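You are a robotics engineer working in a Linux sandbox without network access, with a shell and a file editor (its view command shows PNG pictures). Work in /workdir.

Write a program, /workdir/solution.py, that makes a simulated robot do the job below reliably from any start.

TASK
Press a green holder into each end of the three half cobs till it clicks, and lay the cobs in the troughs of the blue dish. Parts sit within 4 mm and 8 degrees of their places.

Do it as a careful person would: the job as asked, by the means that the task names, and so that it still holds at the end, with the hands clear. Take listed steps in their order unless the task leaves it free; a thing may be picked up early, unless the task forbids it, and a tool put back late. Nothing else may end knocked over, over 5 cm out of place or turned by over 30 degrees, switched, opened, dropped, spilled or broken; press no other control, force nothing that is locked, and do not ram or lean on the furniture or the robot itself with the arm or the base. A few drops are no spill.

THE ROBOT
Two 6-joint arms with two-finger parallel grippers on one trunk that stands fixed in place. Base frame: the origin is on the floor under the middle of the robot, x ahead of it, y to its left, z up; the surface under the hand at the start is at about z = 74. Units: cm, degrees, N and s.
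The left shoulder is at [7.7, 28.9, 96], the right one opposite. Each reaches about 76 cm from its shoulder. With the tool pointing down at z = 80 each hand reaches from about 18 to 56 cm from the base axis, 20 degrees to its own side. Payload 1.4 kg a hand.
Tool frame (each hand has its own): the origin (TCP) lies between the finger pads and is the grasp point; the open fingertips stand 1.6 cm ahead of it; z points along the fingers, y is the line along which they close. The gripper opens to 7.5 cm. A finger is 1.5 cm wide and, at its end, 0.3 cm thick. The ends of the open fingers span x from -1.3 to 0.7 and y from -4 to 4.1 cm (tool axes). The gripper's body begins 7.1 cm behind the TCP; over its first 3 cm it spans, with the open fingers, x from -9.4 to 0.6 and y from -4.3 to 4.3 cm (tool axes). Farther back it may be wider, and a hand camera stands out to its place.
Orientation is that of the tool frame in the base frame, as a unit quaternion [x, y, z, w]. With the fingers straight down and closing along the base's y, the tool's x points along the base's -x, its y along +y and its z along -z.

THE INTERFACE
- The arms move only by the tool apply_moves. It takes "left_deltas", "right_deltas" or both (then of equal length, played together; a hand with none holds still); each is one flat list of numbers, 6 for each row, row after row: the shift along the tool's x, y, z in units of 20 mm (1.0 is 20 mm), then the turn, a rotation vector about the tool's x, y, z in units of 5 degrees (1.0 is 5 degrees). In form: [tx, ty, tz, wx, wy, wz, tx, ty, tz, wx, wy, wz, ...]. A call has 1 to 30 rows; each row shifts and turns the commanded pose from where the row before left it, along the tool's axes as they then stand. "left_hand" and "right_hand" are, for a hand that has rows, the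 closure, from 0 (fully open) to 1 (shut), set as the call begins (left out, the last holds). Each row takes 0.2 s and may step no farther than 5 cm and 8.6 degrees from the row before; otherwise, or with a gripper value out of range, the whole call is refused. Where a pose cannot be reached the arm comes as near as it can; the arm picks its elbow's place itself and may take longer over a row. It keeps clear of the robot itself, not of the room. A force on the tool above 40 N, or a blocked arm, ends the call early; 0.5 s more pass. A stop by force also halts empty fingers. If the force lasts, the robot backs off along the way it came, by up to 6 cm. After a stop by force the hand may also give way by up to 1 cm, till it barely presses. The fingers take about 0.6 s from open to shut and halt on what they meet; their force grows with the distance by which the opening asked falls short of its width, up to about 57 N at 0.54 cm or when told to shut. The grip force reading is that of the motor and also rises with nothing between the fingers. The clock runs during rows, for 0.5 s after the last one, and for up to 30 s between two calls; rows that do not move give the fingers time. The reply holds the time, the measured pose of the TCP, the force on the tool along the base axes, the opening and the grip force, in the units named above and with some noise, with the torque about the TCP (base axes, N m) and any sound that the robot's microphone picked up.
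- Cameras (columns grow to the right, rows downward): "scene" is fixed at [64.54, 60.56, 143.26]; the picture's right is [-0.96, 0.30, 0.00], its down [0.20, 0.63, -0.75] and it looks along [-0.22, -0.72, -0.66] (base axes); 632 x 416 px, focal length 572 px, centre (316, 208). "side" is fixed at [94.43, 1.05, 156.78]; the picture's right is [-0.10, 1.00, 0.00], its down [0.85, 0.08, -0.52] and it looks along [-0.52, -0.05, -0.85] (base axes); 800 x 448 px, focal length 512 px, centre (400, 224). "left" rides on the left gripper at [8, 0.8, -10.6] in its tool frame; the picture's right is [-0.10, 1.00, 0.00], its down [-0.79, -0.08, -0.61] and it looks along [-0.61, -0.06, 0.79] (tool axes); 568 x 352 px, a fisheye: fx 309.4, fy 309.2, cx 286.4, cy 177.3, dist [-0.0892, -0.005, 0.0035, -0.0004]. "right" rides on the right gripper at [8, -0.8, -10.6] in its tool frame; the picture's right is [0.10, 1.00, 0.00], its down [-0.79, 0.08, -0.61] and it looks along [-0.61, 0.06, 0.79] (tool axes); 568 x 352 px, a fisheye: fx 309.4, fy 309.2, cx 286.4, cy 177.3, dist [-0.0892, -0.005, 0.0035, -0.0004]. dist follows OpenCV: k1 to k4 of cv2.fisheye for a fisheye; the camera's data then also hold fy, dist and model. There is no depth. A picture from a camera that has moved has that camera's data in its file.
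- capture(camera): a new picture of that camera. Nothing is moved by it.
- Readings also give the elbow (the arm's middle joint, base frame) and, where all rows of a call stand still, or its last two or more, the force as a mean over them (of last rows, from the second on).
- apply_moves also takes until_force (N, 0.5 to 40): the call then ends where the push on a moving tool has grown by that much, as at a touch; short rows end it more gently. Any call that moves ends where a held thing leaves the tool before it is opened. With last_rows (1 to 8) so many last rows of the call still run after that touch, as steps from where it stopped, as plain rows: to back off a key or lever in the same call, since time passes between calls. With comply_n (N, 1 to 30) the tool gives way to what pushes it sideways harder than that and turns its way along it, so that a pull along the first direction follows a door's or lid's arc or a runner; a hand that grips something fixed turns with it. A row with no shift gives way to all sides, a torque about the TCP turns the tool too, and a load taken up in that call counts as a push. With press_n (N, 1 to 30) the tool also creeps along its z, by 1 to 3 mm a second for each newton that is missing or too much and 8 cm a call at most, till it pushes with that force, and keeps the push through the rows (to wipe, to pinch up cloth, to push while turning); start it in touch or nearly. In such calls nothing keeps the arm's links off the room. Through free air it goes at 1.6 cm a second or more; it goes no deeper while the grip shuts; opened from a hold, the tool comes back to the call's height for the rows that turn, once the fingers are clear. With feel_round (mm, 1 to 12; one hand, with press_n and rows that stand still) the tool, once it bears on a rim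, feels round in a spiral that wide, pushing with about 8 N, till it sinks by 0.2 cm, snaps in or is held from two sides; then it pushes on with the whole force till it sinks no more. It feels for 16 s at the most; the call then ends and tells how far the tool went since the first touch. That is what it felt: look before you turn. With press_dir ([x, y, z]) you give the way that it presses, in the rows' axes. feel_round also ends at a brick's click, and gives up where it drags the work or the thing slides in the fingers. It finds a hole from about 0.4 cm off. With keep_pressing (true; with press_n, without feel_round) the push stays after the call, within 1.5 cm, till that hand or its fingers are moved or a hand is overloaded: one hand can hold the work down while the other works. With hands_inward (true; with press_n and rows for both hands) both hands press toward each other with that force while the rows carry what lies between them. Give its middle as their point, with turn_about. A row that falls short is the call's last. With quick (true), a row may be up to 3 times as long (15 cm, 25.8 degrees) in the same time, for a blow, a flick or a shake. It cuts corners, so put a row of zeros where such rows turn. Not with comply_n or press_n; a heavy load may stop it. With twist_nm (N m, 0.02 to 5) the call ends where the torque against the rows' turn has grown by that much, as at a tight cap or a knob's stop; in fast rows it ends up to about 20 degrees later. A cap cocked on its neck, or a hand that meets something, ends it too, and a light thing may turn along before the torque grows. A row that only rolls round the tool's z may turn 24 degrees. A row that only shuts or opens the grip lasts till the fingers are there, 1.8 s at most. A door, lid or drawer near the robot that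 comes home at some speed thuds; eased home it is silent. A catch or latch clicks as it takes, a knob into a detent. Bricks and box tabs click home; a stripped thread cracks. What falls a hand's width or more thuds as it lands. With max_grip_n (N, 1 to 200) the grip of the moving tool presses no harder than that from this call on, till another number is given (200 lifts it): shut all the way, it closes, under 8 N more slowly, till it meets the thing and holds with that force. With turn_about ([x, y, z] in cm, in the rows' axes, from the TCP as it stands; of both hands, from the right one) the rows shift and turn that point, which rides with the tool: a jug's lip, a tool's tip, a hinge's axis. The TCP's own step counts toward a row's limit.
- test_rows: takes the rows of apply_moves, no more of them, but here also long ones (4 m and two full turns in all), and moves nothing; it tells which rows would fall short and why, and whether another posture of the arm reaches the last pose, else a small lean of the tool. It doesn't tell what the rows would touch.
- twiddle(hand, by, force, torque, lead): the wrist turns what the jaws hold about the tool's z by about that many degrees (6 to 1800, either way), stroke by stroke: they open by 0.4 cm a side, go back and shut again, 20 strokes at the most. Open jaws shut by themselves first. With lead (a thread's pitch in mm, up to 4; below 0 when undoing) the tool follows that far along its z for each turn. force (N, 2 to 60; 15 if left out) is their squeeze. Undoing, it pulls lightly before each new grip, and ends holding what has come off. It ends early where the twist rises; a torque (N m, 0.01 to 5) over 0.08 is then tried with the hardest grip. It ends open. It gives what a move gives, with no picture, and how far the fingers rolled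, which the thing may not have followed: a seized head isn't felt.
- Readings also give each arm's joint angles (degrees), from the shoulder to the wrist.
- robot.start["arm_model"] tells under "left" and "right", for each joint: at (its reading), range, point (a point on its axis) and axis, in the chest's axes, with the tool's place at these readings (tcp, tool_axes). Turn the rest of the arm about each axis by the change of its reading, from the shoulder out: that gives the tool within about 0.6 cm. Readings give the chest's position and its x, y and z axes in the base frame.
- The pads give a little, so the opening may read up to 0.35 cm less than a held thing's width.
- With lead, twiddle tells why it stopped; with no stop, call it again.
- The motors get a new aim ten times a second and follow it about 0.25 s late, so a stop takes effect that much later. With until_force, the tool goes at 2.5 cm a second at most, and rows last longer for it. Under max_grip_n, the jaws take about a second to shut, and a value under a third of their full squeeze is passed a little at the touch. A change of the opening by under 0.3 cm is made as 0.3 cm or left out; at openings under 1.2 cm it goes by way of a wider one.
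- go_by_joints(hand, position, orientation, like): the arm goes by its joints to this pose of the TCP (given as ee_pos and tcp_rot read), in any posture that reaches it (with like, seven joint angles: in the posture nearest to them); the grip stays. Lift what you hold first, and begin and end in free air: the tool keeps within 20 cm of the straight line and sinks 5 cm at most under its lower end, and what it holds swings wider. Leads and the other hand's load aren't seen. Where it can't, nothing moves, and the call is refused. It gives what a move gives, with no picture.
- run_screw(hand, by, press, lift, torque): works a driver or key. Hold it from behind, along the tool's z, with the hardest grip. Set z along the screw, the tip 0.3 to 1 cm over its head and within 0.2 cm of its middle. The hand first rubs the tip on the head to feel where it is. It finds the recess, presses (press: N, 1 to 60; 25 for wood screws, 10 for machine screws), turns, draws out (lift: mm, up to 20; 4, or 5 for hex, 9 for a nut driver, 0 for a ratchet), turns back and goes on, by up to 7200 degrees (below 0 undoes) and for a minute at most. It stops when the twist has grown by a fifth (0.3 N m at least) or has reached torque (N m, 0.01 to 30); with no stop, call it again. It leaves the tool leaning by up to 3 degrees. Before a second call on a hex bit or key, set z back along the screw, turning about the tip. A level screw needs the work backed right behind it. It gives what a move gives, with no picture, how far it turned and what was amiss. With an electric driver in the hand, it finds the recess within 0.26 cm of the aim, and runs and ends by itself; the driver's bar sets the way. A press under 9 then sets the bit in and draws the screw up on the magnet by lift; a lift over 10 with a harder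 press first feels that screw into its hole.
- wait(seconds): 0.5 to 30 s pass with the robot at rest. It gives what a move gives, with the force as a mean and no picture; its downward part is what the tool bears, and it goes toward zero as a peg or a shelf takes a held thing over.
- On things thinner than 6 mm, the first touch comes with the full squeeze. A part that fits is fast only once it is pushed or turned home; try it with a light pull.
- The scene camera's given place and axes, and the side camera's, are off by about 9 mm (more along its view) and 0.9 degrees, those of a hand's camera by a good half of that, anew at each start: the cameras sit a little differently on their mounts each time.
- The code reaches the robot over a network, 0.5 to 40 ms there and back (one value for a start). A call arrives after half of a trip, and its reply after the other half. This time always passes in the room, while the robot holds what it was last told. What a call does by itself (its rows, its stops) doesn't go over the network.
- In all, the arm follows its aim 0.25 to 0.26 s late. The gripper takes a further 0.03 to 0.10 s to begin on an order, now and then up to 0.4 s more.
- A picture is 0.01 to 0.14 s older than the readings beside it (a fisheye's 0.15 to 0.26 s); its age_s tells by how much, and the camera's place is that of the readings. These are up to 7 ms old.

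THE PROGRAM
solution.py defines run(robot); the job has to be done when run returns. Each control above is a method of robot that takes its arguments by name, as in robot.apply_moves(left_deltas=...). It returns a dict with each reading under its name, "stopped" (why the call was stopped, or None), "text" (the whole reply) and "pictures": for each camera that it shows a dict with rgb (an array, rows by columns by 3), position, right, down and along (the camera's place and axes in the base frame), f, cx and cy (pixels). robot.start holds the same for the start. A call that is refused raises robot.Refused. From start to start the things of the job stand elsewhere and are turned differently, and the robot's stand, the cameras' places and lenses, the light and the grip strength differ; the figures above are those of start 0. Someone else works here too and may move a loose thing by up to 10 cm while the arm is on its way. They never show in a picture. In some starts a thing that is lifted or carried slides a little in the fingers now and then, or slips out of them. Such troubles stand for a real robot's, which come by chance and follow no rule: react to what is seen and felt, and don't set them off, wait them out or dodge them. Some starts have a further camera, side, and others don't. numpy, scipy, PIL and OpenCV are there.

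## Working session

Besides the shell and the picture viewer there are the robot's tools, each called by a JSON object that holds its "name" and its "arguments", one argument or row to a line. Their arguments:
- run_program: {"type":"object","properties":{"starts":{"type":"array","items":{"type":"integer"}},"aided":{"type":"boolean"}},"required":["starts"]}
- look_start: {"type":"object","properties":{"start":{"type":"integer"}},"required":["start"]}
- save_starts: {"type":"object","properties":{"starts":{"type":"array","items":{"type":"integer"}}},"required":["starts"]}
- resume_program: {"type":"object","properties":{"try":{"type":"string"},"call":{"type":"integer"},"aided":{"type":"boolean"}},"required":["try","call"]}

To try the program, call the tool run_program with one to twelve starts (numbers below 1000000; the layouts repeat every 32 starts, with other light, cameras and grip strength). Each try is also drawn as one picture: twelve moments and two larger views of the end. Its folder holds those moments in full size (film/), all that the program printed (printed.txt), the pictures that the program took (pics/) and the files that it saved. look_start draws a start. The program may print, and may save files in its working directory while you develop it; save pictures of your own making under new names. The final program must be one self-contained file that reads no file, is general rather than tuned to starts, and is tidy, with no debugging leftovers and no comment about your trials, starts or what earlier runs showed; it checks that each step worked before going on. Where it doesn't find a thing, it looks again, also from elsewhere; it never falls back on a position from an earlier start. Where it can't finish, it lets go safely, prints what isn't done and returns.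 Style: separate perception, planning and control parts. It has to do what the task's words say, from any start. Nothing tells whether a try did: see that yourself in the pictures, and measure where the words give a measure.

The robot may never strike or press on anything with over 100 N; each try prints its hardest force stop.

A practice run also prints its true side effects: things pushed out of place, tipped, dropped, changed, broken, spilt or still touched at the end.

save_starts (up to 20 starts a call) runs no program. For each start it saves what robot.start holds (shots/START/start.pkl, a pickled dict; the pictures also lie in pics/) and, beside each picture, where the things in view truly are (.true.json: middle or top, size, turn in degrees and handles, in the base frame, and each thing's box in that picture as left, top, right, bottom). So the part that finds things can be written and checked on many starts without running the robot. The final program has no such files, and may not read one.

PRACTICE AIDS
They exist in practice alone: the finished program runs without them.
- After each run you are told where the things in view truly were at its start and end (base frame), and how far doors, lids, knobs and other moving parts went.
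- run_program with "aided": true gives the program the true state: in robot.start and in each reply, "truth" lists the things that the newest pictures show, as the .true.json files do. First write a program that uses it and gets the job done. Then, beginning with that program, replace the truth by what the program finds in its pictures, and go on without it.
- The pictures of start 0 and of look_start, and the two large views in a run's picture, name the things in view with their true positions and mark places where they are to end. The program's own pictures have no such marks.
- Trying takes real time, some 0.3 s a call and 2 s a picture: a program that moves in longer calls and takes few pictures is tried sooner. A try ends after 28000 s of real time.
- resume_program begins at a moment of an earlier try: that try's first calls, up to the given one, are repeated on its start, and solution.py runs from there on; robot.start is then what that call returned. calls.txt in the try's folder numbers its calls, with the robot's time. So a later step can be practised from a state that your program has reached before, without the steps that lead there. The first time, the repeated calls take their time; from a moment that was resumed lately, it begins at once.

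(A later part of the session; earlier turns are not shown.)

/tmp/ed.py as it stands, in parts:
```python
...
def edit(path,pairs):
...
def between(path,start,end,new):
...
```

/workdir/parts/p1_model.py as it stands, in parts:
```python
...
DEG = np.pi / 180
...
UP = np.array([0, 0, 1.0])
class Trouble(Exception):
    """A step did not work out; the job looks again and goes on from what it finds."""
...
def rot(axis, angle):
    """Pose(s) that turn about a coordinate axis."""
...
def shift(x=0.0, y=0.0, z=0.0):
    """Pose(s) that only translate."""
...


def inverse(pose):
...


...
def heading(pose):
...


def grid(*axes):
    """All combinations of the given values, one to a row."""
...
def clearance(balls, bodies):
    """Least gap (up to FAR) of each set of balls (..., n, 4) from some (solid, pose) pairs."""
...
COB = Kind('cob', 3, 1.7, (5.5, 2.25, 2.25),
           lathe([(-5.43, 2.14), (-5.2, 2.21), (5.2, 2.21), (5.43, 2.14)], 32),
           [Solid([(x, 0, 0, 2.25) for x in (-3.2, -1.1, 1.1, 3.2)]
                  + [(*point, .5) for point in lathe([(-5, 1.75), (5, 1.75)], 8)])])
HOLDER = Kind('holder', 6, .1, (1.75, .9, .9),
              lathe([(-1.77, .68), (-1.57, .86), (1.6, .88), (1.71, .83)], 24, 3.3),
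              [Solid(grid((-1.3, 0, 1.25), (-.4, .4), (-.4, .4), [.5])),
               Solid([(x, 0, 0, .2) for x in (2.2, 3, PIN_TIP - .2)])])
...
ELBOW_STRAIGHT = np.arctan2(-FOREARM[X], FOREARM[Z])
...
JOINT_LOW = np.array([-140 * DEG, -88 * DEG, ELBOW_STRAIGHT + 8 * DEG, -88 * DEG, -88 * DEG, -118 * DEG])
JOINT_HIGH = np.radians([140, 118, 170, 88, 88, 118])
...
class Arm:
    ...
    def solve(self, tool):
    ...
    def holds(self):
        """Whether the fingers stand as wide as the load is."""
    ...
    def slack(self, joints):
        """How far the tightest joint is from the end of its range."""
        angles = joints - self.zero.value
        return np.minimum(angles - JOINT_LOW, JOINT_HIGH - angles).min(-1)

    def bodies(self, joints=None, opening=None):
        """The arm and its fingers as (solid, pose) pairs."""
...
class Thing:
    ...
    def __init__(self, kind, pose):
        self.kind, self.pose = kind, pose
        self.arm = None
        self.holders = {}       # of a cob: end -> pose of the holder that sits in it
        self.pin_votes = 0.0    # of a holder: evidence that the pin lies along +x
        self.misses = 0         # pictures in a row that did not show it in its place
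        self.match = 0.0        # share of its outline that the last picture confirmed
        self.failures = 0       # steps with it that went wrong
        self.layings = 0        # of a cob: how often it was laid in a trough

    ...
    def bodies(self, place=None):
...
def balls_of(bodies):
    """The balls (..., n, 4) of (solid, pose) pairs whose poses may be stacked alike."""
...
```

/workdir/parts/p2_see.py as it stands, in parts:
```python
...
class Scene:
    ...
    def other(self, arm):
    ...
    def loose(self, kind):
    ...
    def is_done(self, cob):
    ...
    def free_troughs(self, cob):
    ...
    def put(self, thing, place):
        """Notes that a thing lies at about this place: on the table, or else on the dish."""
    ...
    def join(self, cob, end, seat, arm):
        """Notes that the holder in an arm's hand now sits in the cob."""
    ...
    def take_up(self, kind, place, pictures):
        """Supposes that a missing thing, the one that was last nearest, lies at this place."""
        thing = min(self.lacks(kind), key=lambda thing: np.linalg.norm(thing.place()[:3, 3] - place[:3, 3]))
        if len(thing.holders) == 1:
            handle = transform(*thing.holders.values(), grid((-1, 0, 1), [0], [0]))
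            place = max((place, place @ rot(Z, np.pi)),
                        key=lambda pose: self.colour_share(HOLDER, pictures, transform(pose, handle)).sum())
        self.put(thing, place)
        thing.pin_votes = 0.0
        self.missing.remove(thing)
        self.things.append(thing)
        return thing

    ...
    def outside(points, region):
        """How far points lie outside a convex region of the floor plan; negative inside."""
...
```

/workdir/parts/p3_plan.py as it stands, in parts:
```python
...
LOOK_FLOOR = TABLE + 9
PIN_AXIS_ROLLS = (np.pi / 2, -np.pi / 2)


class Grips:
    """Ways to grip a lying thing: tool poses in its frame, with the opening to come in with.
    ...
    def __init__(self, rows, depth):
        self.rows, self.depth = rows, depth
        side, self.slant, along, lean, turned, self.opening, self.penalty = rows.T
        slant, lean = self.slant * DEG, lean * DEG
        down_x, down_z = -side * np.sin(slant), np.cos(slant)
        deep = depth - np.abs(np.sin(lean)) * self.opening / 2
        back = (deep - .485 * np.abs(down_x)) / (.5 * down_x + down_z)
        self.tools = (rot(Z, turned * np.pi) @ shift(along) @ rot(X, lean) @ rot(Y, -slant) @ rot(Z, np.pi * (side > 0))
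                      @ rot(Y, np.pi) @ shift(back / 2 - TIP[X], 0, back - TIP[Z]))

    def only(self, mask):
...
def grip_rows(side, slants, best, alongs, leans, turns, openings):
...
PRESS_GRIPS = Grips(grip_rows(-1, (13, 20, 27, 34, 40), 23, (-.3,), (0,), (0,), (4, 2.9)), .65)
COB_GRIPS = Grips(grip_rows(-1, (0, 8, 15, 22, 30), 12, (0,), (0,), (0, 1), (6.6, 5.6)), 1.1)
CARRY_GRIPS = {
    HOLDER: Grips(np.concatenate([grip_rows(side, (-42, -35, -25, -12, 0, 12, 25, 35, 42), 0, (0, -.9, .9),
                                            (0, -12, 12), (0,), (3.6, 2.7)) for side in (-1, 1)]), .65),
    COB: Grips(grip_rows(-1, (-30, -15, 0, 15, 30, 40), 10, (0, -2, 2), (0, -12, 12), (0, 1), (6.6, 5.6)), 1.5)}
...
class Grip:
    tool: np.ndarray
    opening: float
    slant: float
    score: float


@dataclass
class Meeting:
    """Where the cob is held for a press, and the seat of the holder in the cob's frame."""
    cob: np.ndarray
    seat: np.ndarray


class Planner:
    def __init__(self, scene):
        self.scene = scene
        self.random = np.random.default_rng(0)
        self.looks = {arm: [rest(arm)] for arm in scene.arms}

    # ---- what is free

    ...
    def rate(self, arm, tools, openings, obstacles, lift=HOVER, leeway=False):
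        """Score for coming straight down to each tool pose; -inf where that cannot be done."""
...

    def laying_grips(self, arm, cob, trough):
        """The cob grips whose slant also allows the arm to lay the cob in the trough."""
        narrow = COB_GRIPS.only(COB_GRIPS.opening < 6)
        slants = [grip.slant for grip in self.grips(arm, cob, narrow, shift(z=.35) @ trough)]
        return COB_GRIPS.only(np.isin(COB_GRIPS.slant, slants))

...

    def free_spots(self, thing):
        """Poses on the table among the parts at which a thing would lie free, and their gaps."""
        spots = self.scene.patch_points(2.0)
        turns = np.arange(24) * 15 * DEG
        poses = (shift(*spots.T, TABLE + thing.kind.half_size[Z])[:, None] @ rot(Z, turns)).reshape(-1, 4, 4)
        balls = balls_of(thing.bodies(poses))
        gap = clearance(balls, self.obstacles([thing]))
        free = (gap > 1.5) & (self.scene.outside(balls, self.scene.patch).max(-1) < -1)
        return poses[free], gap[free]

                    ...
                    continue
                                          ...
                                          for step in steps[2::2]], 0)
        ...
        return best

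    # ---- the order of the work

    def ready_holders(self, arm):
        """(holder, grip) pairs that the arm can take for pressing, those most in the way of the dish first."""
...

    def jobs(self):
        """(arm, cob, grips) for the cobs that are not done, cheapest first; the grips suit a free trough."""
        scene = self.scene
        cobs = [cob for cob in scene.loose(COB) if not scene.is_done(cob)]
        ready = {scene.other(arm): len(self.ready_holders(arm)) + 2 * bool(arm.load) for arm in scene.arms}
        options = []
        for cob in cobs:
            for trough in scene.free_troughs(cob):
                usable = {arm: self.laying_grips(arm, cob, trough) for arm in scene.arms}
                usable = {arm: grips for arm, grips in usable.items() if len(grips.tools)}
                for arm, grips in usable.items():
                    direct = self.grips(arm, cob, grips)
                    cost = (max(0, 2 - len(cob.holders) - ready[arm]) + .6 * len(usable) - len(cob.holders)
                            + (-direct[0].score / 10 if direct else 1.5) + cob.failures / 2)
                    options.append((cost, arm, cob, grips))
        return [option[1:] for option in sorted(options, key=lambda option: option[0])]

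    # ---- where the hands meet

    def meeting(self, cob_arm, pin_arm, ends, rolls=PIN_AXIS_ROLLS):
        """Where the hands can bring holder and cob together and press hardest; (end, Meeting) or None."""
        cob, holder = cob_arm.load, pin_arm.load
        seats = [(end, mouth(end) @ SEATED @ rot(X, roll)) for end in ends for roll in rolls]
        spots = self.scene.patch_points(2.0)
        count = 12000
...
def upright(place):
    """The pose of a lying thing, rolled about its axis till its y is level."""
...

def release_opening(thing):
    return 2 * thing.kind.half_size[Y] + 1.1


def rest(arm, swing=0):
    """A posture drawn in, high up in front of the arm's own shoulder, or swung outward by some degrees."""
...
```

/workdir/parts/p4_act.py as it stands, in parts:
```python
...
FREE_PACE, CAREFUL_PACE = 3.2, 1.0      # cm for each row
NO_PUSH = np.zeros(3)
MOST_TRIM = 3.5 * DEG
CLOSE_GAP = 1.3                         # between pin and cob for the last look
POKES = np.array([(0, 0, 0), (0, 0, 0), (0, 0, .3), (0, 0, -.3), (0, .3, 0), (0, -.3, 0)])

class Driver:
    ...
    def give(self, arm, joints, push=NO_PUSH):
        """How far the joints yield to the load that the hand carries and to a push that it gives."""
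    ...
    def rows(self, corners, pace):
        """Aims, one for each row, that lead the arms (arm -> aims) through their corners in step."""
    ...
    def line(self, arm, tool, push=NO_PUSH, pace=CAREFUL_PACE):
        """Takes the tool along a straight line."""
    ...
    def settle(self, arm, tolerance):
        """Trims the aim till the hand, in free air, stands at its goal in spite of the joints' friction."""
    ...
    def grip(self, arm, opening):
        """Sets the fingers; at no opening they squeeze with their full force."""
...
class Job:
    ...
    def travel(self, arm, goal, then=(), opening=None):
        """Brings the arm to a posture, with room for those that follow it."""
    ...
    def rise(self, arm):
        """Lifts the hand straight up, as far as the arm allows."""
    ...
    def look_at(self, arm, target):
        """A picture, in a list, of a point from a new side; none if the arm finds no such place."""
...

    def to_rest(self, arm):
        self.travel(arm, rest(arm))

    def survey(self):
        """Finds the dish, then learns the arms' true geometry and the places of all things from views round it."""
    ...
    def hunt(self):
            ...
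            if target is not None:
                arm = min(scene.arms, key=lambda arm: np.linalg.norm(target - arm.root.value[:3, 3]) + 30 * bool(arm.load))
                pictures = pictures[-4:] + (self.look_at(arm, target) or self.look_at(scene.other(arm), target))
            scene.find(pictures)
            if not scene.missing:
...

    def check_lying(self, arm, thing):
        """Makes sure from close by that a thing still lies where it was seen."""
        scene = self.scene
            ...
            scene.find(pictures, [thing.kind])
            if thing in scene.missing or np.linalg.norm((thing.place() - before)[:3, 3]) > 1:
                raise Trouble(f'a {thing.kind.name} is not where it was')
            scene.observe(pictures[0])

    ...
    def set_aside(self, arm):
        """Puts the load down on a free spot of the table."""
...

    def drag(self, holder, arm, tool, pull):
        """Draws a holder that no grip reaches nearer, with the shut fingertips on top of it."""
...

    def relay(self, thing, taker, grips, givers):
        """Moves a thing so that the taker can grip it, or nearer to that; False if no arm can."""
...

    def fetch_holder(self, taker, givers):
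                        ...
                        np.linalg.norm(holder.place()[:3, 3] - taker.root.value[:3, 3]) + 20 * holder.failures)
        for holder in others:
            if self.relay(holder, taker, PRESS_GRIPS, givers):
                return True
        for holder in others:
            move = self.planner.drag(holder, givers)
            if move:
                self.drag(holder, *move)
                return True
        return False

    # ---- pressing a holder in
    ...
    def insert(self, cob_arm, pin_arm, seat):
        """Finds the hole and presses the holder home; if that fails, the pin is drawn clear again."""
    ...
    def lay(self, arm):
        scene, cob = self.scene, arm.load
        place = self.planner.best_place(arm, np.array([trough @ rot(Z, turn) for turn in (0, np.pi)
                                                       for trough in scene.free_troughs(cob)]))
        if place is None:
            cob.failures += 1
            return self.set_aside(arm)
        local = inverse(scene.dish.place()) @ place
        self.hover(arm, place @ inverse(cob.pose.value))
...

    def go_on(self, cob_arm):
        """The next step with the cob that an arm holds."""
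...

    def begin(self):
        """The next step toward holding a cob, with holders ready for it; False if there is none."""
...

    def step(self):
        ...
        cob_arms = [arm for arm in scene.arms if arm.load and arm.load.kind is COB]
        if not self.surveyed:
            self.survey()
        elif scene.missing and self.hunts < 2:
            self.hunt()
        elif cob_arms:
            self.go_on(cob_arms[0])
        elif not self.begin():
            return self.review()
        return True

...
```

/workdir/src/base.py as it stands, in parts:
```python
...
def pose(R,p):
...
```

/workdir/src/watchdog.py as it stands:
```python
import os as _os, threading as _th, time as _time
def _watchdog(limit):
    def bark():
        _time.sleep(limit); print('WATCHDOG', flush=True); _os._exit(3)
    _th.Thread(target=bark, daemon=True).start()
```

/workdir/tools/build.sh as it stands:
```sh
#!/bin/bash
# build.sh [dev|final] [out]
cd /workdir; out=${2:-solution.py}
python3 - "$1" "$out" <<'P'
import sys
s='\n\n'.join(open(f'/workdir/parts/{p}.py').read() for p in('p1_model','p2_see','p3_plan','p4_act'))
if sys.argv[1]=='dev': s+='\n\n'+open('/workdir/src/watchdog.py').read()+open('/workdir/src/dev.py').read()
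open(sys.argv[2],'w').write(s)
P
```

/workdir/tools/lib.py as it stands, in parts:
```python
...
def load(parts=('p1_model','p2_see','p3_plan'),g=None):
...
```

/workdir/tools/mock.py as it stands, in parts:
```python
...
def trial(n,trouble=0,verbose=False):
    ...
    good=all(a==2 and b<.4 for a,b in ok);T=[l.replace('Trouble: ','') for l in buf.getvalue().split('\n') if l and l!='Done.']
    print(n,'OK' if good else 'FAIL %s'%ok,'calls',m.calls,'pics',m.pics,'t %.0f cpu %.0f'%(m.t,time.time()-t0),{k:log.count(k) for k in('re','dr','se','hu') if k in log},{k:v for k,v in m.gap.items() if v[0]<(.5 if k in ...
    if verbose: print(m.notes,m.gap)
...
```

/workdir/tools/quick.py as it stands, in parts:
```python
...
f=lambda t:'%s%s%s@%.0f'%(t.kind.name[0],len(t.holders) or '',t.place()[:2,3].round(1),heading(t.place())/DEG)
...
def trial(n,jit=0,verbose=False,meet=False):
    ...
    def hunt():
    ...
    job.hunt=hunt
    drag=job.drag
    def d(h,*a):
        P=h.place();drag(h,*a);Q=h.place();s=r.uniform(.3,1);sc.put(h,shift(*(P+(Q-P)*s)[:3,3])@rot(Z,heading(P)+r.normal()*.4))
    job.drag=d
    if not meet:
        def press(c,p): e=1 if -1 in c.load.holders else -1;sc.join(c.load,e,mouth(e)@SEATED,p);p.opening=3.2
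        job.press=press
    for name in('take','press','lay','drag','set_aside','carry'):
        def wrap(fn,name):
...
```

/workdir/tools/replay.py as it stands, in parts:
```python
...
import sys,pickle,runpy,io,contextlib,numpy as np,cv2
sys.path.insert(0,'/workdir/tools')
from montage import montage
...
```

```bash
cd /workdir && for s in 4 19 26 15 20 28; do echo "== $s"; grep -h 'EXP\|Troub\|CRASH\|Error\|!' runs/017_start$s/log.txt | cut -c1-330; done
```

```text
== 4
EXP A l D62 rel-33 [ 42.   0. -90.] len 8.0 0.0 h1.68(1.4 0.3 z0.0 a-87) h1.7(1.4 -1.2 z0.0 a78) h1.7(3.1 -1.1 z0.0 a78) h1.7(5.2 -1.1 z0.0 a80) h1.7(7.1 -1.2 z0.0 a79) end(7.0 0.2 z0.0 a6)
EXP E l D63 rel71 [ -1.  24. -36.   0.] len 8.0 0.0 h0.11(0.0 -0.0 z0.0 a0) w2.02(-1.4 -0.8 z0.0 a90) h0.4(0.2 -0.8 z0.0 a90) h0.3(2.3 -0.7 z0.0 a90) h0.3(4.3 -0.7 z0.0 a90) h0.3(6.4 -0.7 z0.0 a91) lift w2.02(8.8 -0.9 z1.0 a-60) open(8.0 -0.0 z0.0 a0) end(8.0 -0.0 z0.0 a0)
EXP C l D69 rel62 [ 48.   0. -90.] len 8.0 0.0 h1.31(0.4 -1.5 z0.0 a-89) h1.3(2.0 -1.5 z0.0 a-90) h1.3(4.0 -1.2 z0.0 a-75) h1.4(5.7 -0.8 z0.0 a-52) h1.4(7.4 -0.5 z0.0 a-26) end(7.2 -0.3 z0.0 a-3)
EXP E no plan D62 rel58
== 19
EXP B l D58 rel-90 [42.  0. 90.] len 6.0 20.0 h1.81(0.5 -1.5 z0.0 a-100) h1.1(-0.7 -0.9 z0.2 a90) h0.7(-0.7 -0.9 z0.2 a90) h0.3(-0.7 -0.9 z0.2 a90) end(-0.7 -0.9 z0.2 a90)
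Trouble a holder is not where it was
EXP E no plan D67 rel-84
EXP A l D73 rel30 [ 54.   0. -90.] len 8.0 0.0 h1.63(-1.5 0.4 z0.0 a93) h-0.1(0.0 -0.0 z0.0 a0) h-0.0(0.0 -0.0 z0.0 a0) h-0.1(0.0 -0.0 z0.0 a0) h-0.1(0.0 -0.0 z0.0 a0) end(0.0 -0.0 z0.0 a0)
EXP E no plan D67 rel-84
EXP C l D73 rel29 [60. 15. 90.] len 8.0 0.0 h1.62(-0.1 -0.3 z0.1 a-11) h1.6(1.3 -0.2 z0.0 a-17) h1.6(2.1 0.7 z0.0 a49) h1.6(3.0 0.5 z0.0 a84) h1.5(4.9 0.5 z0.0 a88) end(6.3 0.2 z0.0 a4)
== 26
EXP C l D65 rel-10 [ 42.   0. -90.] len 8.0 0.0 h1.72(0.4 -1.1 z0.1 a-68) h1.7(1.6 -0.9 z0.0 a-67) h1.7(2.9 0.1 z0.0 a-12) h1.7(4.3 0.3 z0.0 a1) h1.7(5.7 0.4 z0.0 a16) end(4.5 -0.4 z0.0 a109)
EXP E l D67 rel86 [  1.   0. -36.   0.] len 6.0 0.0 h0.10(0.0 -0.0 z0.0 a0) w2.05(-1.1 -1.0 z0.0 a91) h0.4(0.6 -1.2 z0.0 a100) h0.4(2.6 -1.1 z0.0 a96) h0.3(4.6 -1.0 z0.0 a90) lift w2.05(7.2 -1.2 z0.9 a-90) open(5.7 -0.1 z0.0 a14) end(5.7 -0.1 z0.0 a14)
EXP D l D71 rel51 [  57.  -15. -100.] len 8.0 0.0 h0.84(0.1 -0.1 z0.0 a-7) h0.9(2.0 -1.1 z0.0 a-61) h0.9(3.8 -1.2 z0.0 a-62) h1.1(5.1 -1.1 z0.0 a-56) h1.1(7.0 -0.8 z0.0 a-41) end(7.7 -0.0 z0.0 a12)
EXP B l D59 rel-11 [ 42.   0. -90.] len 4.0 0.0 h1.75(1.0 0.9 z0.0 a-78) h1.7(2.0 0.8 z0.0 a-74) h1.7(3.7 0.8 z0.0 a-86) end(2.6 -0.0 z0.0 a2)
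EXP E no plan D61 rel86
EXP A no plan D63 rel58
== 15
EXP A l D66 rel-18 [42.  0. 90.] len 8.0 0.0 h1.69(1.9 0.4 z0.0 a-120) h1.5(2.2 -1.5 z0.0 a79) h1.4(4.5 -1.4 z0.0 a80) h1.4(6.6 -1.4 z0.0 a79) h1.4(8.5 -1.5 z0.0 a81) end(8.1 -0.3 z0.0 a6)
EXP C no plan D71 rel26
EXP E l D72 rel-70 [  1. -18. -48.   0.] len 8.0 0.0 h0.17(0.0 -0.0 z0.0 a0) w0.07(-0.6 -0.1 z0.0 a-1) h0.4(-0.6 -0.1 z0.0 a-1) h0.5(-0.6 -0.1 z0.0 a-1) h0.5(-0.6 -0.1 z0.0 a-1) h0.9(-0.6 -0.1 z0.0 a-1) lift w0.07(-0.6 -0.1 z0.0 a-1) open(-0.6 -0.1 z0.0 a-1) end(-0.6 -0.1 z0.0 a-1)
EXP D no plan D58 rel-13
EXP B no plan D71 rel26
EXP E l D73 rel-71 [  1. -18. -48.   0.] len 8.0 0.0 h0.20(0.0 -0.0 z0.0 a0) w0.00(-1.0 -0.2 z0.0 a-2) h0.0(-1.0 -0.2 z0.0 a-2) h-0.1(-1.0 -0.2 z0.0 a-2) h-0.2(-1.0 -0.2 z0.0 a-2) h-0.1(-1.0 -0.2 z0.0 a-2) lift w0.00(-1.0 -0.2 z0.0 a-2) open(-1.0 -0.2 z0.0 a-2) end(-1.0 -0.2 z0.0 a-2)
== 20
EXP C l D65 rel74 [ 42.   0. -90.] len 8.0 0.0 h1.34(0.7 -1.4 z0.1 a-89) h1.2(2.1 -0.4 z0.0 a-41) h1.2(4.1 -0.6 z0.0 a-54) h1.2(6.2 -0.8 z0.0 a-53) h1.2(8.0 -1.2 z0.0 a-72) end(7.3 -0.2 z0.0 a-5)
EXP A l D67 rel-25 [ 42.   0. -90.] len 8.0 -20.0 h1.59(1.0 1.0 z0.0 a-85) h1.5(1.4 0.3 z0.0 a-3) h1.5(3.6 0.2 z0.0 a-3) h1.4(5.6 -0.5 z0.0 a40) h1.5(7.3 -0.4 z0.0 a35) end(7.4 0.1 z0.0 a2)
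EXP D l D70 rel23 [57. 15. 90.] len 8.0 -20.0 h0.98(0.0 -0.0 z0.0 a0) h0.7(1.3 0.5 z0.0 a41) h0.5(4.4 -1.1 z0.0 a-51) h0.5(6.3 -1.1 z0.0 a-49) h0.5(8.3 -1.2 z0.0 a-54) end(9.3 0.3 z0.0 a3)
EXP B no plan D60 rel-25
EXP A no plan D61 rel26
== 28
EXP C l D63 rel-30 [ 42.   0. -90.] len 8.0 -20.0 h1.67(2.1 0.1 z0.1 a-152) h1.7(2.5 1.1 z0.0 a-104) h1.7(3.9 1.3 z0.0 a-98) h1.7(5.5 1.3 z0.0 a-93) h1.7(6.9 1.4 z0.0 a-82) end(5.9 0.5 z0.0 a0)
EXP E l D64 rel77 [ -1.  -6. -36.   0.] len 6.0 -20.0 h0.09(0.0 -0.0 z0.0 a0) w1.73(-1.2 -1.3 z0.1 a90) h0.9(0.4 -1.2 z0.1 a91) h0.9(2.3 -1.2 z0.1 a91) h0.9(4.2 -1.3 z0.1 a92) lift w1.66(4.8 -0.9 z0.7 a90) open(5.2 0.1 z0.0 a2) end(5.2 0.1 z0.0 a2)
EXP D l D70 rel55 [60.  0. 90.] len 8.0 0.0 h0.74(-0.0 -0.0 z0.0 a-1) h0.8(1.7 -0.2 z0.0 a-2) h0.8(3.4 -0.5 z0.0 a-8) h0.8(5.2 -0.7 z0.0 a-11) h0.8(7.1 -0.7 z0.0 a-11) end(7.7 0.7 z0.0 a78)
EXP B no plan D59 rel78
EXP E l D62 rel53 [  1.  18. -36.  12.] len 6.0 20.0 h-0.01(0.0 0.0 z0.0 a0) w2.06(-1.4 -0.7 z0.0 a105) h0.4(0.0 -1.9 z0.2 a160) h0.6(2.0 -1.0 z0.4 a120) h0.2(4.3 -2.0 z0.0 a175) lift w2.06(7.2 -2.5 z0.0 a-61) open(6.5 -0.9 z0.0 a10) end(6.5 -0.9 z0.0 a10)
```

```bash
cd /workdir && python3 - <<'E'
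import sys
sys.path.insert(0,'/workdir/tools'); from ed import *
edit(P1,[
('''        """How far the tightest joint is from the end of its range."""
        angles = joints - self.zero.value
        return np.minimum(angles - JOINT_LOW, JOINT_HIGH - angles).min(-1)
''','''        """How far the tightest joint is from the end of its range; a nearly straight elbow has little to give."""
        angles = joints - self.zero.value
        bend = angles[..., 2] - ELBOW_STRAIGHT
        stretch = .56 * (bend * abs(bend) - (JOINT_LOW[2] - ELBOW_STRAIGHT) ** 2)
        return np.minimum(np.minimum(angles - JOINT_LOW, JOINT_HIGH - angles).min(-1), stretch)
'''),
("""        self.misses = 0  ""","""        self.pin_looks = 0      # of a holder: extra looks taken to tell that
        self.misses = 0  """),
])
edit(P2,[
("""        self.put(thing, place)
        thing.pin_votes = 0.0
""","""        elif place[:3, X] @ thing.place()[:3, X] < 0:
            place = place @ rot(Z, np.pi)
        self.put(thing, place)
        thing.pin_votes, thing.pin_looks = 0.0, 0
"""),
])
edit(P3,[
("""PIN_AXIS_ROLLS = (np.pi / 2, -np.pi / 2)
""","""PIN_AXIS_ROLLS = (np.pi / 2, -np.pi / 2)
RAKE_HOVER = 3.0
RAKE_CONTACTS = np.array([(-.75, .6, -.5), (-.4, .5, .2), (-.1, .4, .85), (.1, .3, 1.4)])     # on a shut finger's back
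"""),
("""        self.rows, self.depth = rows, depth
        side, self.slant, along, lean, turned, self.opening, self.penalty = rows.T
""","""        self.rows, self.depth = rows, depth
        side, self.slant, self.along, lean, turned, self.opening, penalty = rows.T
        self.penalty = penalty - penalty.min(initial=np.inf)
"""),
("@ shift(along) @ rot(X, lean) @ rot(Y, -slant) @ rot(Z, np.pi * (side > 0))\n                      @ rot(Y, np.pi)","@ shift(self.along) @ rot(X, lean) @ rot(Y, -slant)\n                      @ rot(Z, np.pi * (side > 0)) @ rot(Y, np.pi)"),
("""CARRY_GRIPS = {""","""LAYING_GRIPS = Grips(grip_rows(-1, (0, 8, 15, 22, 30, 36, 42), 12, (0, -1.2, -2.4, -3.5), (0,), (0, 1), (6.6, 5.6)), 1.1)
CARRY_GRIPS = {"""),
("(0, -12, 12), (0,), (3.6, 2.7))","(0, -12, 12, -22, 22), (0,), (3.6, 2.7))"),
("""    slant: float
    score: float
""","""    slant: float
    score: float


@dataclass
class Rake:
    \"\"\"A stroke of the shut fingers, laid over the far edge of a holder.\"\"\"
    arm: Arm
    tool: np.ndarray
    pull: np.ndarray
    lane: list      # the bodies that hand and holder sweep
"""),
("""        self.looks = {arm: [rest(arm)] for arm in scene.arms}
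""","""        self.looks = {arm: [rest(arm)] for arm in scene.arms}
        self.lanes = []     # bodies that things are not to be put into
"""),
("""        gap = clearance(balls, self.obstacles([thing]))
        free""","""        gap = clearance(balls, self.obstacles([thing]) + self.lanes)
        free"""),
])
between(P3,"    def laying_grips(self","    def free_spots",'''    def laying_grips(self, arm, cob, grips, trough):
        """Those of the cob grips with which the arm can also lay the cob in the trough."""
        opening = np.full(len(grips.tools), release_opening(cob))
        return grips.only(np.isfinite(self.rate(arm, shift(z=.35) @ trough @ grips.tools, opening, self.obstacles([cob]))
                                      .reshape(-1, 2, 2).max(1, keepdims=True).repeat(2, 1).ravel()))

    def best_place(self, arm, places, bonus=0):
        """The place, of several, at which the arm can best leave what it holds."""
        if not len(places):
            return None
        tools = shift(z=.35) @ places @ inverse(arm.load.pose.value)
        score = self.rate(arm, tools, np.full(len(tools), release_opening(arm.load)), self.obstacles()) + bonus
        return places[np.argmax(score)] if np.isfinite(score.max()) else None

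''')
between(P3,"    def drag(self","    # ---- the order of the work",'''    def beyond_grip(self):
        """The holders that no arm can pick up, nearest first."""
        arms = self.scene.arms
        far = [holder for holder in self.scene.loose(HOLDER)
               if not any(self.grips(arm, holder, CARRY_GRIPS[HOLDER]) for arm in arms)]
        return sorted(far, key=lambda holder: 10 * holder.failures
                      + min(np.linalg.norm((holder.place() - arm.root.value)[:3, 3]) for arm in arms))

    def rake(self, holder, arms, ignore=()):
        """The best stroke that draws a holder nearer; None if there is none."""
        obstacles = self.obstacles([holder, *ignore])
        place = holder.place()
        best, best_score = None, -np.inf
        for arm, swerve in itertools.product(arms, (0, -15, 15, -30, 30, -45, 45)):
            way = (place - arm.root.value)[:2, 3]
            azimuth = np.arctan2(way[Y], way[X]) + swerve * DEG
            tools, penalty = raking_tools(place, azimuth)
            score = self.rate(arm, tools, np.zeros(len(tools)), obstacles, RAKE_HOVER) - penalty
            lane = []
            for length in np.arange(0, 13, 2):
                pull = shift(*-length * rot(Z, azimuth)[:3, X])
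                tools, score, penalty = (values[np.isfinite(score)] for values in (tools, score, penalty))
                balls = balls_of(holder.bodies(pull @ place))
                room = clearance(balls, obstacles)
                if not len(tools) or length and (room < .4 or self.scene.outside(balls, self.scene.patch).max() > 1):
                    break
                hands = balls_of(arm.bodies(arm.solve(pull @ tools), np.zeros(len(tools))))
                gap = clearance(hands, obstacles)
                rating = self.rate(arm, pull @ tools, np.zeros(len(tools)), obstacles, RAKE_HOVER) - penalty
                score = np.where(gap > .6, np.minimum(score, rating + np.minimum(gap, 2) - 2), -np.inf)
                total = score.max() + min(room, 2.5) + length * np.cos(swerve * DEG) / 2.5 - abs(swerve) / 30
                lane.append(pull)
                if length >= 4 and total > best_score:
                    best, best_score = (arm, tools[np.argmax(score)], list(lane)), total
        if best is None:
            return None
        arm, tool, lane = best
        swept = [body for pull in lane[::-2] for body in holder.bodies(pull @ place) + arm.bodies(arm.solve(pull @ tool), 0)]
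        return Rake(arm, tool, lane[-1][:3, 3], swept)

    def blockers(self, holders):
        """Keeps lanes for raking the holders, and returns the things that lie in these."""
        movable = self.scene.loose(HOLDER) + self.scene.loose(COB)
        rakes = [self.rake(holder, self.scene.arms, movable) for holder in holders]
        self.lanes = [body for rake in rakes if rake for body in rake.lane]
        return [thing for thing in movable if thing not in holders and clearance(balls_of(thing.bodies()), self.lanes) < 1]

''')
between(P3,"    def jobs(self","    # ---- where the hands meet",'''    def jobs(self):
        """(arm, cob, grips) for the cobs that are not done, cheapest first.

        The grips suit a free trough where that can be had; if not, the cob is gripped anew once it has its holders.
        """
        scene = self.scene
        cobs = [cob for cob in scene.loose(COB) if not scene.is_done(cob)]
        ready = {scene.other(arm): len(self.ready_holders(arm)) + 2 * bool(arm.load) for arm in scene.arms}
        options = []
        for cob in cobs:
            family = LAYING_GRIPS if len(cob.holders) == 2 else COB_GRIPS
            ways = [(arm, family, 3) for arm in scene.arms if family is COB_GRIPS]
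            for trough in scene.free_troughs(cob):
                usable = {arm: self.laying_grips(arm, cob, family, trough) for arm in scene.arms}
                usable = {arm: grips for arm, grips in usable.items() if len(grips.tools)}
                ways += [(arm, grips, .6 * len(usable) + abs(grips.along).min() / 4) for arm, grips in usable.items()]
            for arm, grips, cost in ways:
                direct = self.grips(arm, cob, grips)
                cost += (max(0, 2 - len(cob.holders) - ready[arm]) - 2 * len(cob.holders)
                         + (-direct[0].score / 10 if direct else 1.5) + cob.failures / 2)
                options.append((cost, arm, cob, grips))
        return [option[1:] for option in sorted(options, key=lambda option: option[0])]

''')
edit(P3,[("def release_opening(thing):",'''def raking_tools(place, azimuth):
    """Tool poses, pointing along an azimuth, with a finger's back on the far top edge of a holder; and penalties."""
    out = rot(Z, azimuth)[:3, X]
    edge = min(np.array(HOLDER.half_size[:2]) / (abs(out @ upright(place)[:3, :2]) + 1e-6)) - .15
    tilt, roll, contact = grid(np.arange(30, 67, 4), (-105, -90, 90, 105), range(len(RAKE_CONTACTS) + 1)).T
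    turns = rot(Z, azimuth) @ rot(Y, np.pi - tilt * DEG) @ rot(Z, roll * DEG)
    points = RAKE_CONTACTS[np.minimum(contact, len(RAKE_CONTACTS) - 1).astype(int)]
    points[:, Y] *= -np.sign(turns[:, Z, Y])
    on_top = contact == len(RAKE_CONTACTS)
    touched = place[:3, 3] + np.where(on_top, .3, edge)[:, None] * out + (HOLDER.half_size[Z] - .1) * UP
    return shift(*touched.T) @ turns @ shift(*-points.T), tilt / 20 + (abs(roll) - 90) / 25 + .2 * contact ** 2 + 3 * on_top


def release_opening(thing):''')])
edit(P4,[
("""    def check_lying(self, arm, thing):
        \"\"\"Makes sure from close by that a thing still lies where it was seen.\"\"\"""","""    def look_for_pin(self, holder):
        holder.pin_looks += 1
        self.look_closer(holder.place()[:3, 3])

    def check_lying(self, arm, thing, tolerance=1.0):
        \"\"\"Makes sure from close by that a thing lies where it is thought to.\"\"\""""),
("[:3, 3]) > 1:\n                raise Trouble(f'a {thing","[:3, 3]) > tolerance:\n                raise Trouble(f'a {thing"),
("""    def to_rest(self, arm):""","""    def look_closer(self, target):
        \"\"\"The same, by whichever arm is better placed for it.\"\"\"
        arm = min(self.scene.arms, key=lambda arm: np.linalg.norm(target - arm.root.value[:3, 3]) + 30 * bool(arm.load))
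        return self.look_at(arm, target) or self.look_at(self.scene.other(arm), target)

    def to_rest(self, arm):"""),
("""                arm = min(scene.arms, key=lambda arm: np.linalg.norm(target - arm.root.value[:3, 3]) + 30 * bool(arm.load))
                pictures = pictures[-4:] + (self.look_at(arm, target) or self.look_at(scene.other(arm), target))
""","""                pictures = pictures[-4:] + self.look_closer(target)
"""),
("""        place = self.planner.best_place(arm, np.array([trough @ rot(Z, turn) for turn in (0, np.pi)
                                                       for trough in scene.free_troughs(cob)]))
""","""        places = np.reshape([trough @ rot(Z, turn) for turn in (0, np.pi) for trough in scene.free_troughs(cob)], (-1, 4, 4))
        place = self.planner.best_place(arm, places, np.linalg.norm(places[:, :2, 3], axis=1) / 2)
"""),
("""            cob.failures += 1
            return self.set_aside(arm)
        local""","""            return self.set_aside(arm)
        local"""),
("""        if not self.surveyed:
            self.survey()
        elif scene.missing and self.hunts < 2:
            self.hunt()
        elif cob_arms:
            self.go_on(cob_arms[0])
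        elif not self.begin():
""","""        unsure = [holder for holder in scene.loose(HOLDER) if holder.pin_votes < SURE_OF_PIN and holder.pin_looks < 4]
        if not self.surveyed:
            self.survey()
        elif scene.missing and self.hunts < 2:
            self.hunt()
        elif unsure:
            self.look_for_pin(unsure[0])
        elif cob_arms:
            self.go_on(cob_arms[0])
        elif not (self.gather() or self.begin()):
"""),
("NO_PUSH = np.zeros(3)\n","NO_PUSH = np.zeros(3)\nRAKE_FORCE = 1.8\nSURE_OF_PIN = .5\n"),
("""    def begin(self):""",'''    def gather(self):
        """The next step toward having all holders within reach of a grip; False if there is none."""
        scene, planner = self.scene, self.planner
        far = [holder for holder in planner.beyond_grip() if holder.failures < 8]
        free = [arm for arm in scene.arms if not arm.load]
        blockers = planner.blockers(far)
        for thing in blockers:
            takers = [(arm, grips) for arm, cob, grips in planner.jobs() if cob is thing][:2]
            takers += [(arm, PRESS_GRIPS if thing.kind is HOLDER else COB_GRIPS) for arm in scene.arms]
            if thing.failures < 4 and any(self.relay(thing, arm, grips, free) for arm, grips in takers):
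                return True
        return any(self.rake(holder, free) for holder in far)

    def begin(self):'''),
("""        for holder in others:
            if self.relay(holder, taker, PRESS_GRIPS, givers):
                return True
        for holder in others:
            move = self.planner.drag(holder, givers)
            if move:
                self.drag(holder, *move)
                return True
        return False
""","""        return (any(self.relay(holder, taker, PRESS_GRIPS, givers) for holder in others)
                or any(self.rake(holder, givers) for holder in others if holder.failures < 8))
"""),
])
between(P4,"    def drag(self","    def relay(self",'''    def rake(self, holder, arms):
        """Draws a holder that no grip reaches nearer, with the back of a finger; False if no arm can."""
        scene, driver = self.scene, self.driver
        rake = self.planner.rake(holder, arms)
        if rake is None:
            return False
        holder.failures += 1
        arm, pull, before = rake.arm, shift(*rake.pull), holder.place()
        driver.grip(arm, 3)
        self.travel(arm, arm.solve(shift(z=RAKE_HOVER) @ rake.tool), arm.solve(np.array([rake.tool, pull @ rake.tool])))
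        self.check_lying(arm, holder)
        tool = shift(*(holder.place() - before)[:3, 3]) @ rake.tool
        driver.grip(arm, 0)
        driver.line(arm, shift(z=.5) @ tool)
        driver.settle(arm, .15)
        for place, force in ((tool, RAKE_FORCE), (pull @ tool, RAKE_FORCE), (pull @ tool, 0)):
            driver.line(arm, place, push=-force * UP)
        scene.put(holder, shift(*.9 * rake.pull) @ holder.place())
        self.rise(arm)
        driver.grip(arm, 3)
        self.check_lying(arm, holder, np.inf)
        if np.linalg.norm((holder.place() - before)[:3, 3]) > 2:
            holder.failures -= 1
        return True

''')
edit('/workdir/tools/quick.py',[("""    drag=job.drag
    def d(h,*a):
        P=h.place();drag(h,*a);Q=h.place();s=r.uniform(.3,1);sc.put(h,shift(*(P+(Q-P)*s)[:3,3])@rot(Z,heading(P)+r.normal()*.4))
    job.drag=d
""","""    drag=job.rake
    def d(h,*a):
        P=h.place()
        if not drag(h,*a): return False
        Q=h.place();s=r.uniform(.7,1.1);sc.put(h,shift(*(P+(Q-P)*s)[:3,3])@rot(Z,heading(P)+r.normal()*.2));log.append('dr')
        if verbose: print('rake',P[:2,3].round(1),f(h),'%.0fs'%(time.time()-t0))
        return True
    job.rake=d
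    for h in sc.loose(HOLDER): h.pin_votes=3
"""),("'lay','drag',","'lay',")])
edit('/workdir/src/dev.py',[("'drag'","'rake'")])
edit('/workdir/tools/mock.py',[("'lay','drag'","'lay','rake'"),("('re','dr','se','hu')","('re','ra','se','hu')")])
E
cd tools; timeout 500 python3 quick.py 20 19 15 -v
```

```text
take right h[ 46.3 -15.3]@-134 slant0 sc3.0 0s
carry right [ 43.  -14.2] 0s
take right h[49.5 -5.9]@-132 slant-12 sc2.6 1s
carry right [47.  -6.2] 1s
take left c[45.1 14.9]@-144 slant30 sc3.2 1s
take right h[47.  -6.2]@120 slant20 sc3.2 1s
press left right 1s
take right h[ 43.  -14.2]@105 slant20 sc3.2 1s
press left right 1s
lay left 1s
take right h[56.6 -9.8]@162 slant-25 sc2.0 1s
carry right [49.  -8.2] 1s
take left h[69.6 13.6]@141 slant-35 sc-2.0 1s
carry left [45.   3.8] 1s
take left c[34.8 -0.4]@25 slant15 sc3.2 1s
take right h[45.   3.8]@105 slant27 sc3.2 1s
press left right 2s
take right h[49.  -8.2]@120 slant20 sc3.2 2s
press left right 2s
lay left 2s
set_aside left 2s
carry left [43.  11.8] 2s
take right c2[43.  11.8]@60 slant42 sc3.2 2s
lay right 2s
take left h[69.  23.3]@68 slant25 sc-2.0 2s
carry left [43.  11.8] 2s
take left h[73.3 18.7]@13 slant42 sc-2.4 3s
carry left [51.  -4.2] 3s
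take left c[56.  25.5]@-104 slant15 sc2.6 3s
take right h[43.  11.8]@45 slant27 sc3.2 3s
press left right 3s
take right h[51.  -4.2]@-15 slant20 sc3.2 3s
press left right 3s
lay left 3s
set_aside left 3s
carry left [51.  21.8] 4s
take right c2[51.  21.8]@-135 slant42 sc2.0 4s
lay right 4s
Done.
20 OK 4s {'dr': 0, 'ca': 8, 'se': 2} cobs L L R L R {}
take left h[62.6 14.4]@75 slant0 sc0.5 1s
carry left [46.3 15. ] 1s
take left c[55.1 21.7]@70 slant15 sc2.9 1s
carry left [40.3 -5. ] 1s
rake [75.1  6.1] h[67.3 11.4]@21 2s
take left c[40.3 -5. ]@-45 slant15 sc3.2 2s
take right h[ 42.3 -14.5]@129 slant13 sc2.1 2s
press left right 2s
take right h[ 48.6 -20.1]@-99 slant13 sc1.4 2s
press left right 2s
lay left 2s
take right h[ 36.6 -24.8]@-149 slant0 sc3.0 3s
carry right [ 34.3 -19. ] 3s
take right c[39.2  6.5]@-160 slant22 sc3.2 3s
take left h[46.3 15. ]@-15 slant20 sc3.2 3s
press right left 3s
take left h[ 34.3 -19. ]@-60 slant27 sc3.2 3s
press right left 3s
lay right 3s
take left h[67.3 11.4]@21 slant35 sc-0.9 3s
carry left [60.3 13. ] 3s
take left h[67.5 -1.6]@122 slant-42 sc-3.2 3s
carry left [46.3 13. ] 3s
take right c[28.7 -6.1]@92 slant30 sc3.2 4s
take left h[46.3 13. ]@75 slant20 sc3.0 4s
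press right left 4s
take left h[60.3 13. ]@-15 slant27 sc3.2 4s
press right left 4s
lay right 4s
Done.
19 OK 4s {'dr': 1, 'ca': 5, 'se': 0} cobs L L R R {}
take left h[66.9  8.8]@142 slant-35 sc-1.6 1s
carry left [37.5 -3.3] 1s
rake [73.3 10.6] h[68.2 12.1]@103 9s
rake [72.2 -1.1] h[66.4  3.7]@39 12s
take right h[43.2 -8.7]@147 slant0 sc3.0 13s
carry right [43.5 -9.3] 13s
take right c[49.4  8.8]@-150 slant30 sc2.9 13s
take left h[37.5 -3.3]@45 slant20 sc3.2 13s
press right left 13s
take left h[43.5 -9.3]@-60 slant27 sc3.2 13s
press right left 13s
lay right 13s
take right h[ 43.7 -18.3]@-146 slant0 sc3.0 13s
carry right [ 45.5 -11.3] 13s
take left h[68.2 12.1]@103 slant-42 sc-1.5 14s
carry left [45.5  2.7] 14s
take right c[ 33.  -11.2]@-179 slant22 sc2.8 14s
take left h[45.5  2.7]@60 slant20 sc3.2 14s
press right left 14s
take left h[ 45.5 -11.3]@-60 slant27 sc3.0 14s
press right left 14s
lay right 14s
take left c[60.4 19.6]@-141 slant40 sc2.2 15s
carry left [39.5 -3.3] 15s
rake [66.4  3.7] h[58.6 10. ]@33 16s
take right h[ 54.  -21.9]@-123 slant-12 sc2.6 16s
carry right [ 43.5 -13.3] 16s
take right c[39.5 -3.3]@60 slant15 sc3.2 17s
take left h[58.6 10. ]@33 slant40 sc2.6 17s
press right left 17s
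take left h[ 43.5 -13.3]@-60 slant27 sc3.0 17s
press right left 17s
lay right 17s
set_aside right 17s
carry right [ 47.5 -17.3] 17s
take right c2[ 47.5 -17.3]@-30 slant36 sc3.2 17s
lay right 17s
Done.
15 OK 17s {'dr': 3, 'ca': 7, 'se': 1} cobs R R L R R {}
```

```bash
cd /workdir/tools; (timeout 560 python3 quick.py $(seq 0 31) > ../out/q1.txt 2>&1 & timeout 560 python3 quick.py $(seq 0 31) -j1 > ../out/q2.txt 2>&1; wait); paste -d'|' <(grep -v '^  ' ../out/q1.txt | tr -d "{}':," | cut -c1-80) <(grep -v '^  ' ../out/q2.txt | tr -d "{}':," | cut -c1-100); grep -h -A1 FAIL ../out/q?.txt | cut -c1-250
```

```text
0 OK 6s dr 2 ca 6 se 0 cobs R L R R |0 OK 4s dr 1 ca 6 se 0 cobs R R L R 
1 OK 6s dr 1 ca 4 se 1 cobs R L R R |1 OK 6s dr 1 ca 5 se 1 cobs R R L L R 
2 OK 8s dr 1 ca 7 se 0 cobs R R L R |2 OK 11s dr 2 ca 7 se 0 cobs L R R R 
3 OK 8s dr 2 ca 6 se 0 cobs L L R L L R |3 OK 9s dr 2 ca 8 se 0 cobs L L R R L R 
4 OK 6s dr 1 ca 6 se 0 cobs L R R R |4 OK 6s dr 1 ca 7 se 0 cobs L R R R 
5 OK 6s dr 1 ca 7 se 1 cobs L R L L R |5 OK 6s dr 1 ca 8 se 1 cobs L R L L L R 
6 OK 6s dr 1 ca 7 se 0 cobs L R R R |6 OK 6s dr 1 ca 6 se 0 cobs L R R R 
7 OK 7s dr 1 ca 5 se 0 cobs R L R R |7 OK 7s dr 1 ca 5 se 0 cobs R L R R 
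8 OK 3s dr 0 ca 5 se 0 cobs R R L |8 OK 5s dr 1 ca 5 se 0 cobs R R L R 
9 OK 4s dr 1 ca 6 se 1 cobs R R L L R |9 OK 4s dr 1 ca 6 se 1 cobs R R L L R 
10 OK 7s dr 1 ca 5 se 0 cobs R R L |10 OK 8s dr 1 ca 6 se 0 cobs R R L 
11 OK 3s dr 0 ca 4 se 1 cobs R R L R |11 OK 3s dr 0 ca 4 se 1 cobs R R L R 
12 OK 3s dr 0 ca 5 se 0 cobs R R L |12 OK 3s dr 0 ca 5 se 0 cobs R R L 
13 OK 6s dr 0 ca 6 se 0 cobs L L L |13 OK 6s dr 0 ca 6 se 0 cobs L L L 
14 OK 4s dr 0 ca 6 se 0 cobs L L L |14 OK 4s dr 0 ca 6 se 0 cobs L L L 
15 OK 18s dr 3 ca 7 se 1 cobs R R L R R |15 OK 48s dr 5 ca 8 se 1 cobs R R L L R 
16 OK 2s dr 0 ca 5 se 0 cobs R R L R |16 OK 2s dr 0 ca 4 se 0 cobs R R L 
17 OK 5s dr 1 ca 6 se 0 cobs L R R L |17 OK 5s dr 1 ca 6 se 0 cobs L R R L 
18 OK 5s dr 0 ca 6 se 0 cobs L L L |18 OK 5s dr 0 ca 6 se 0 cobs L L L 
19 OK 4s dr 1 ca 5 se 0 cobs L L R R |19 OK 8s dr 1 ca 4 se 0 cobs L R L R 
20 OK 4s dr 0 ca 8 se 2 cobs L L R L R |20 OK 4s dr 0 ca 8 se 2 cobs L L R L R 
21 OK 5s dr 1 ca 6 se 0 cobs R L L R |21 OK 6s dr 1 ca 6 se 0 cobs R L L R 
22 OK 5s dr 0 ca 6 se 0 cobs L L L |22 OK 5s dr 0 ca 6 se 0 cobs L L L 
23 OK 9s dr 1 ca 6 se 1 cobs R R L R |23 OK 9s dr 1 ca 5 se 1 cobs R R L R 
24 OK 7s dr 1 ca 7 se 0 cobs L R R R |24 OK 7s dr 1 ca 7 se 0 cobs L R R R 
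25 OK 7s dr 1 ca 7 se 0 cobs L R R L |25 OK 7s dr 1 ca 7 se 0 cobs L R R L 
26 OK 11s dr 3 ca 9 se 2 cobs L L L R R L R |26 OK 9s dr 2 ca 9 se 2 cobs L L L R R L R 
27 OK 3s dr 1 ca 4 se 1 cobs R L R R |27 OK 4s dr 1 ca 4 se 0 cobs R L R R 
28 OK 13s dr 3 ca 8 se 1 cobs L R R L L L R |28 OK 10s dr 3 ca 7 se 1 cobs L R R L R 
29 OK 7s dr 1 ca 7 se 0 cobs L R R L |29 OK 7s dr 1 ca 7 se 0 cobs L R R L 
30 OK 2s dr 0 ca 4 se 0 cobs R R L |30 OK 2s dr 0 ca 4 se 0 cobs R R L 
31 OK 5s dr 0 ca 7 se 0 cobs L L L L |31 OK 5s dr 0 ca 7 se 0 cobs L L L L 
```

```bash
cd /workdir && tools/build.sh dev && cat > tools/ends.py <<'E'
"""ends.py RUN: judges the end state of aided tries from the last truth in their records."""
import sys,glob,pickle,numpy as np
def judge(T):
    d=[t for t in T if t['name']=='corn dish'];C=[t for t in T if t['name']=='half corn cob'];H=[t for t in T if t['name']=='corn holder']
    if not d: return 'no dish in view'
    a=np.radians(d[0]['yaw']);R=np.array([[np.cos(a),np.sin(a)],[-np.sin(a),np.cos(a)]]);out=[]
    for c in C:
        l=R@(np.array(c['centre'][:2])-d[0]['centre'][:2]);l[1]-=6.55*np.clip(round(l[1]/6.55),-1,1);ang=(c['yaw']-d[0]['yaw']+90)%180-90
        h=sorted(np.linalg.norm(np.array(x['centre'])-c['centre']) for x in H)[:2]
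        out.append('(%.2f %.2f %.0f° z%.1f h %s)'%(*l,ang,c['centre'][2],' '.join('%.2f'%x for x in h)))
    return ' '.join(out)
if __name__=='__main__':
    for f in sorted(glob.glob(f'/workdir/runs/{sys.argv[1]}_start*/rec.pkl')):
        L=pickle.load(open(f,'rb'));T=max((r[2].get('truth',[]) for r in L[-5:]),key=len);print(f.split('/')[-2],judge(T))
E
```

```text
(no output)
```

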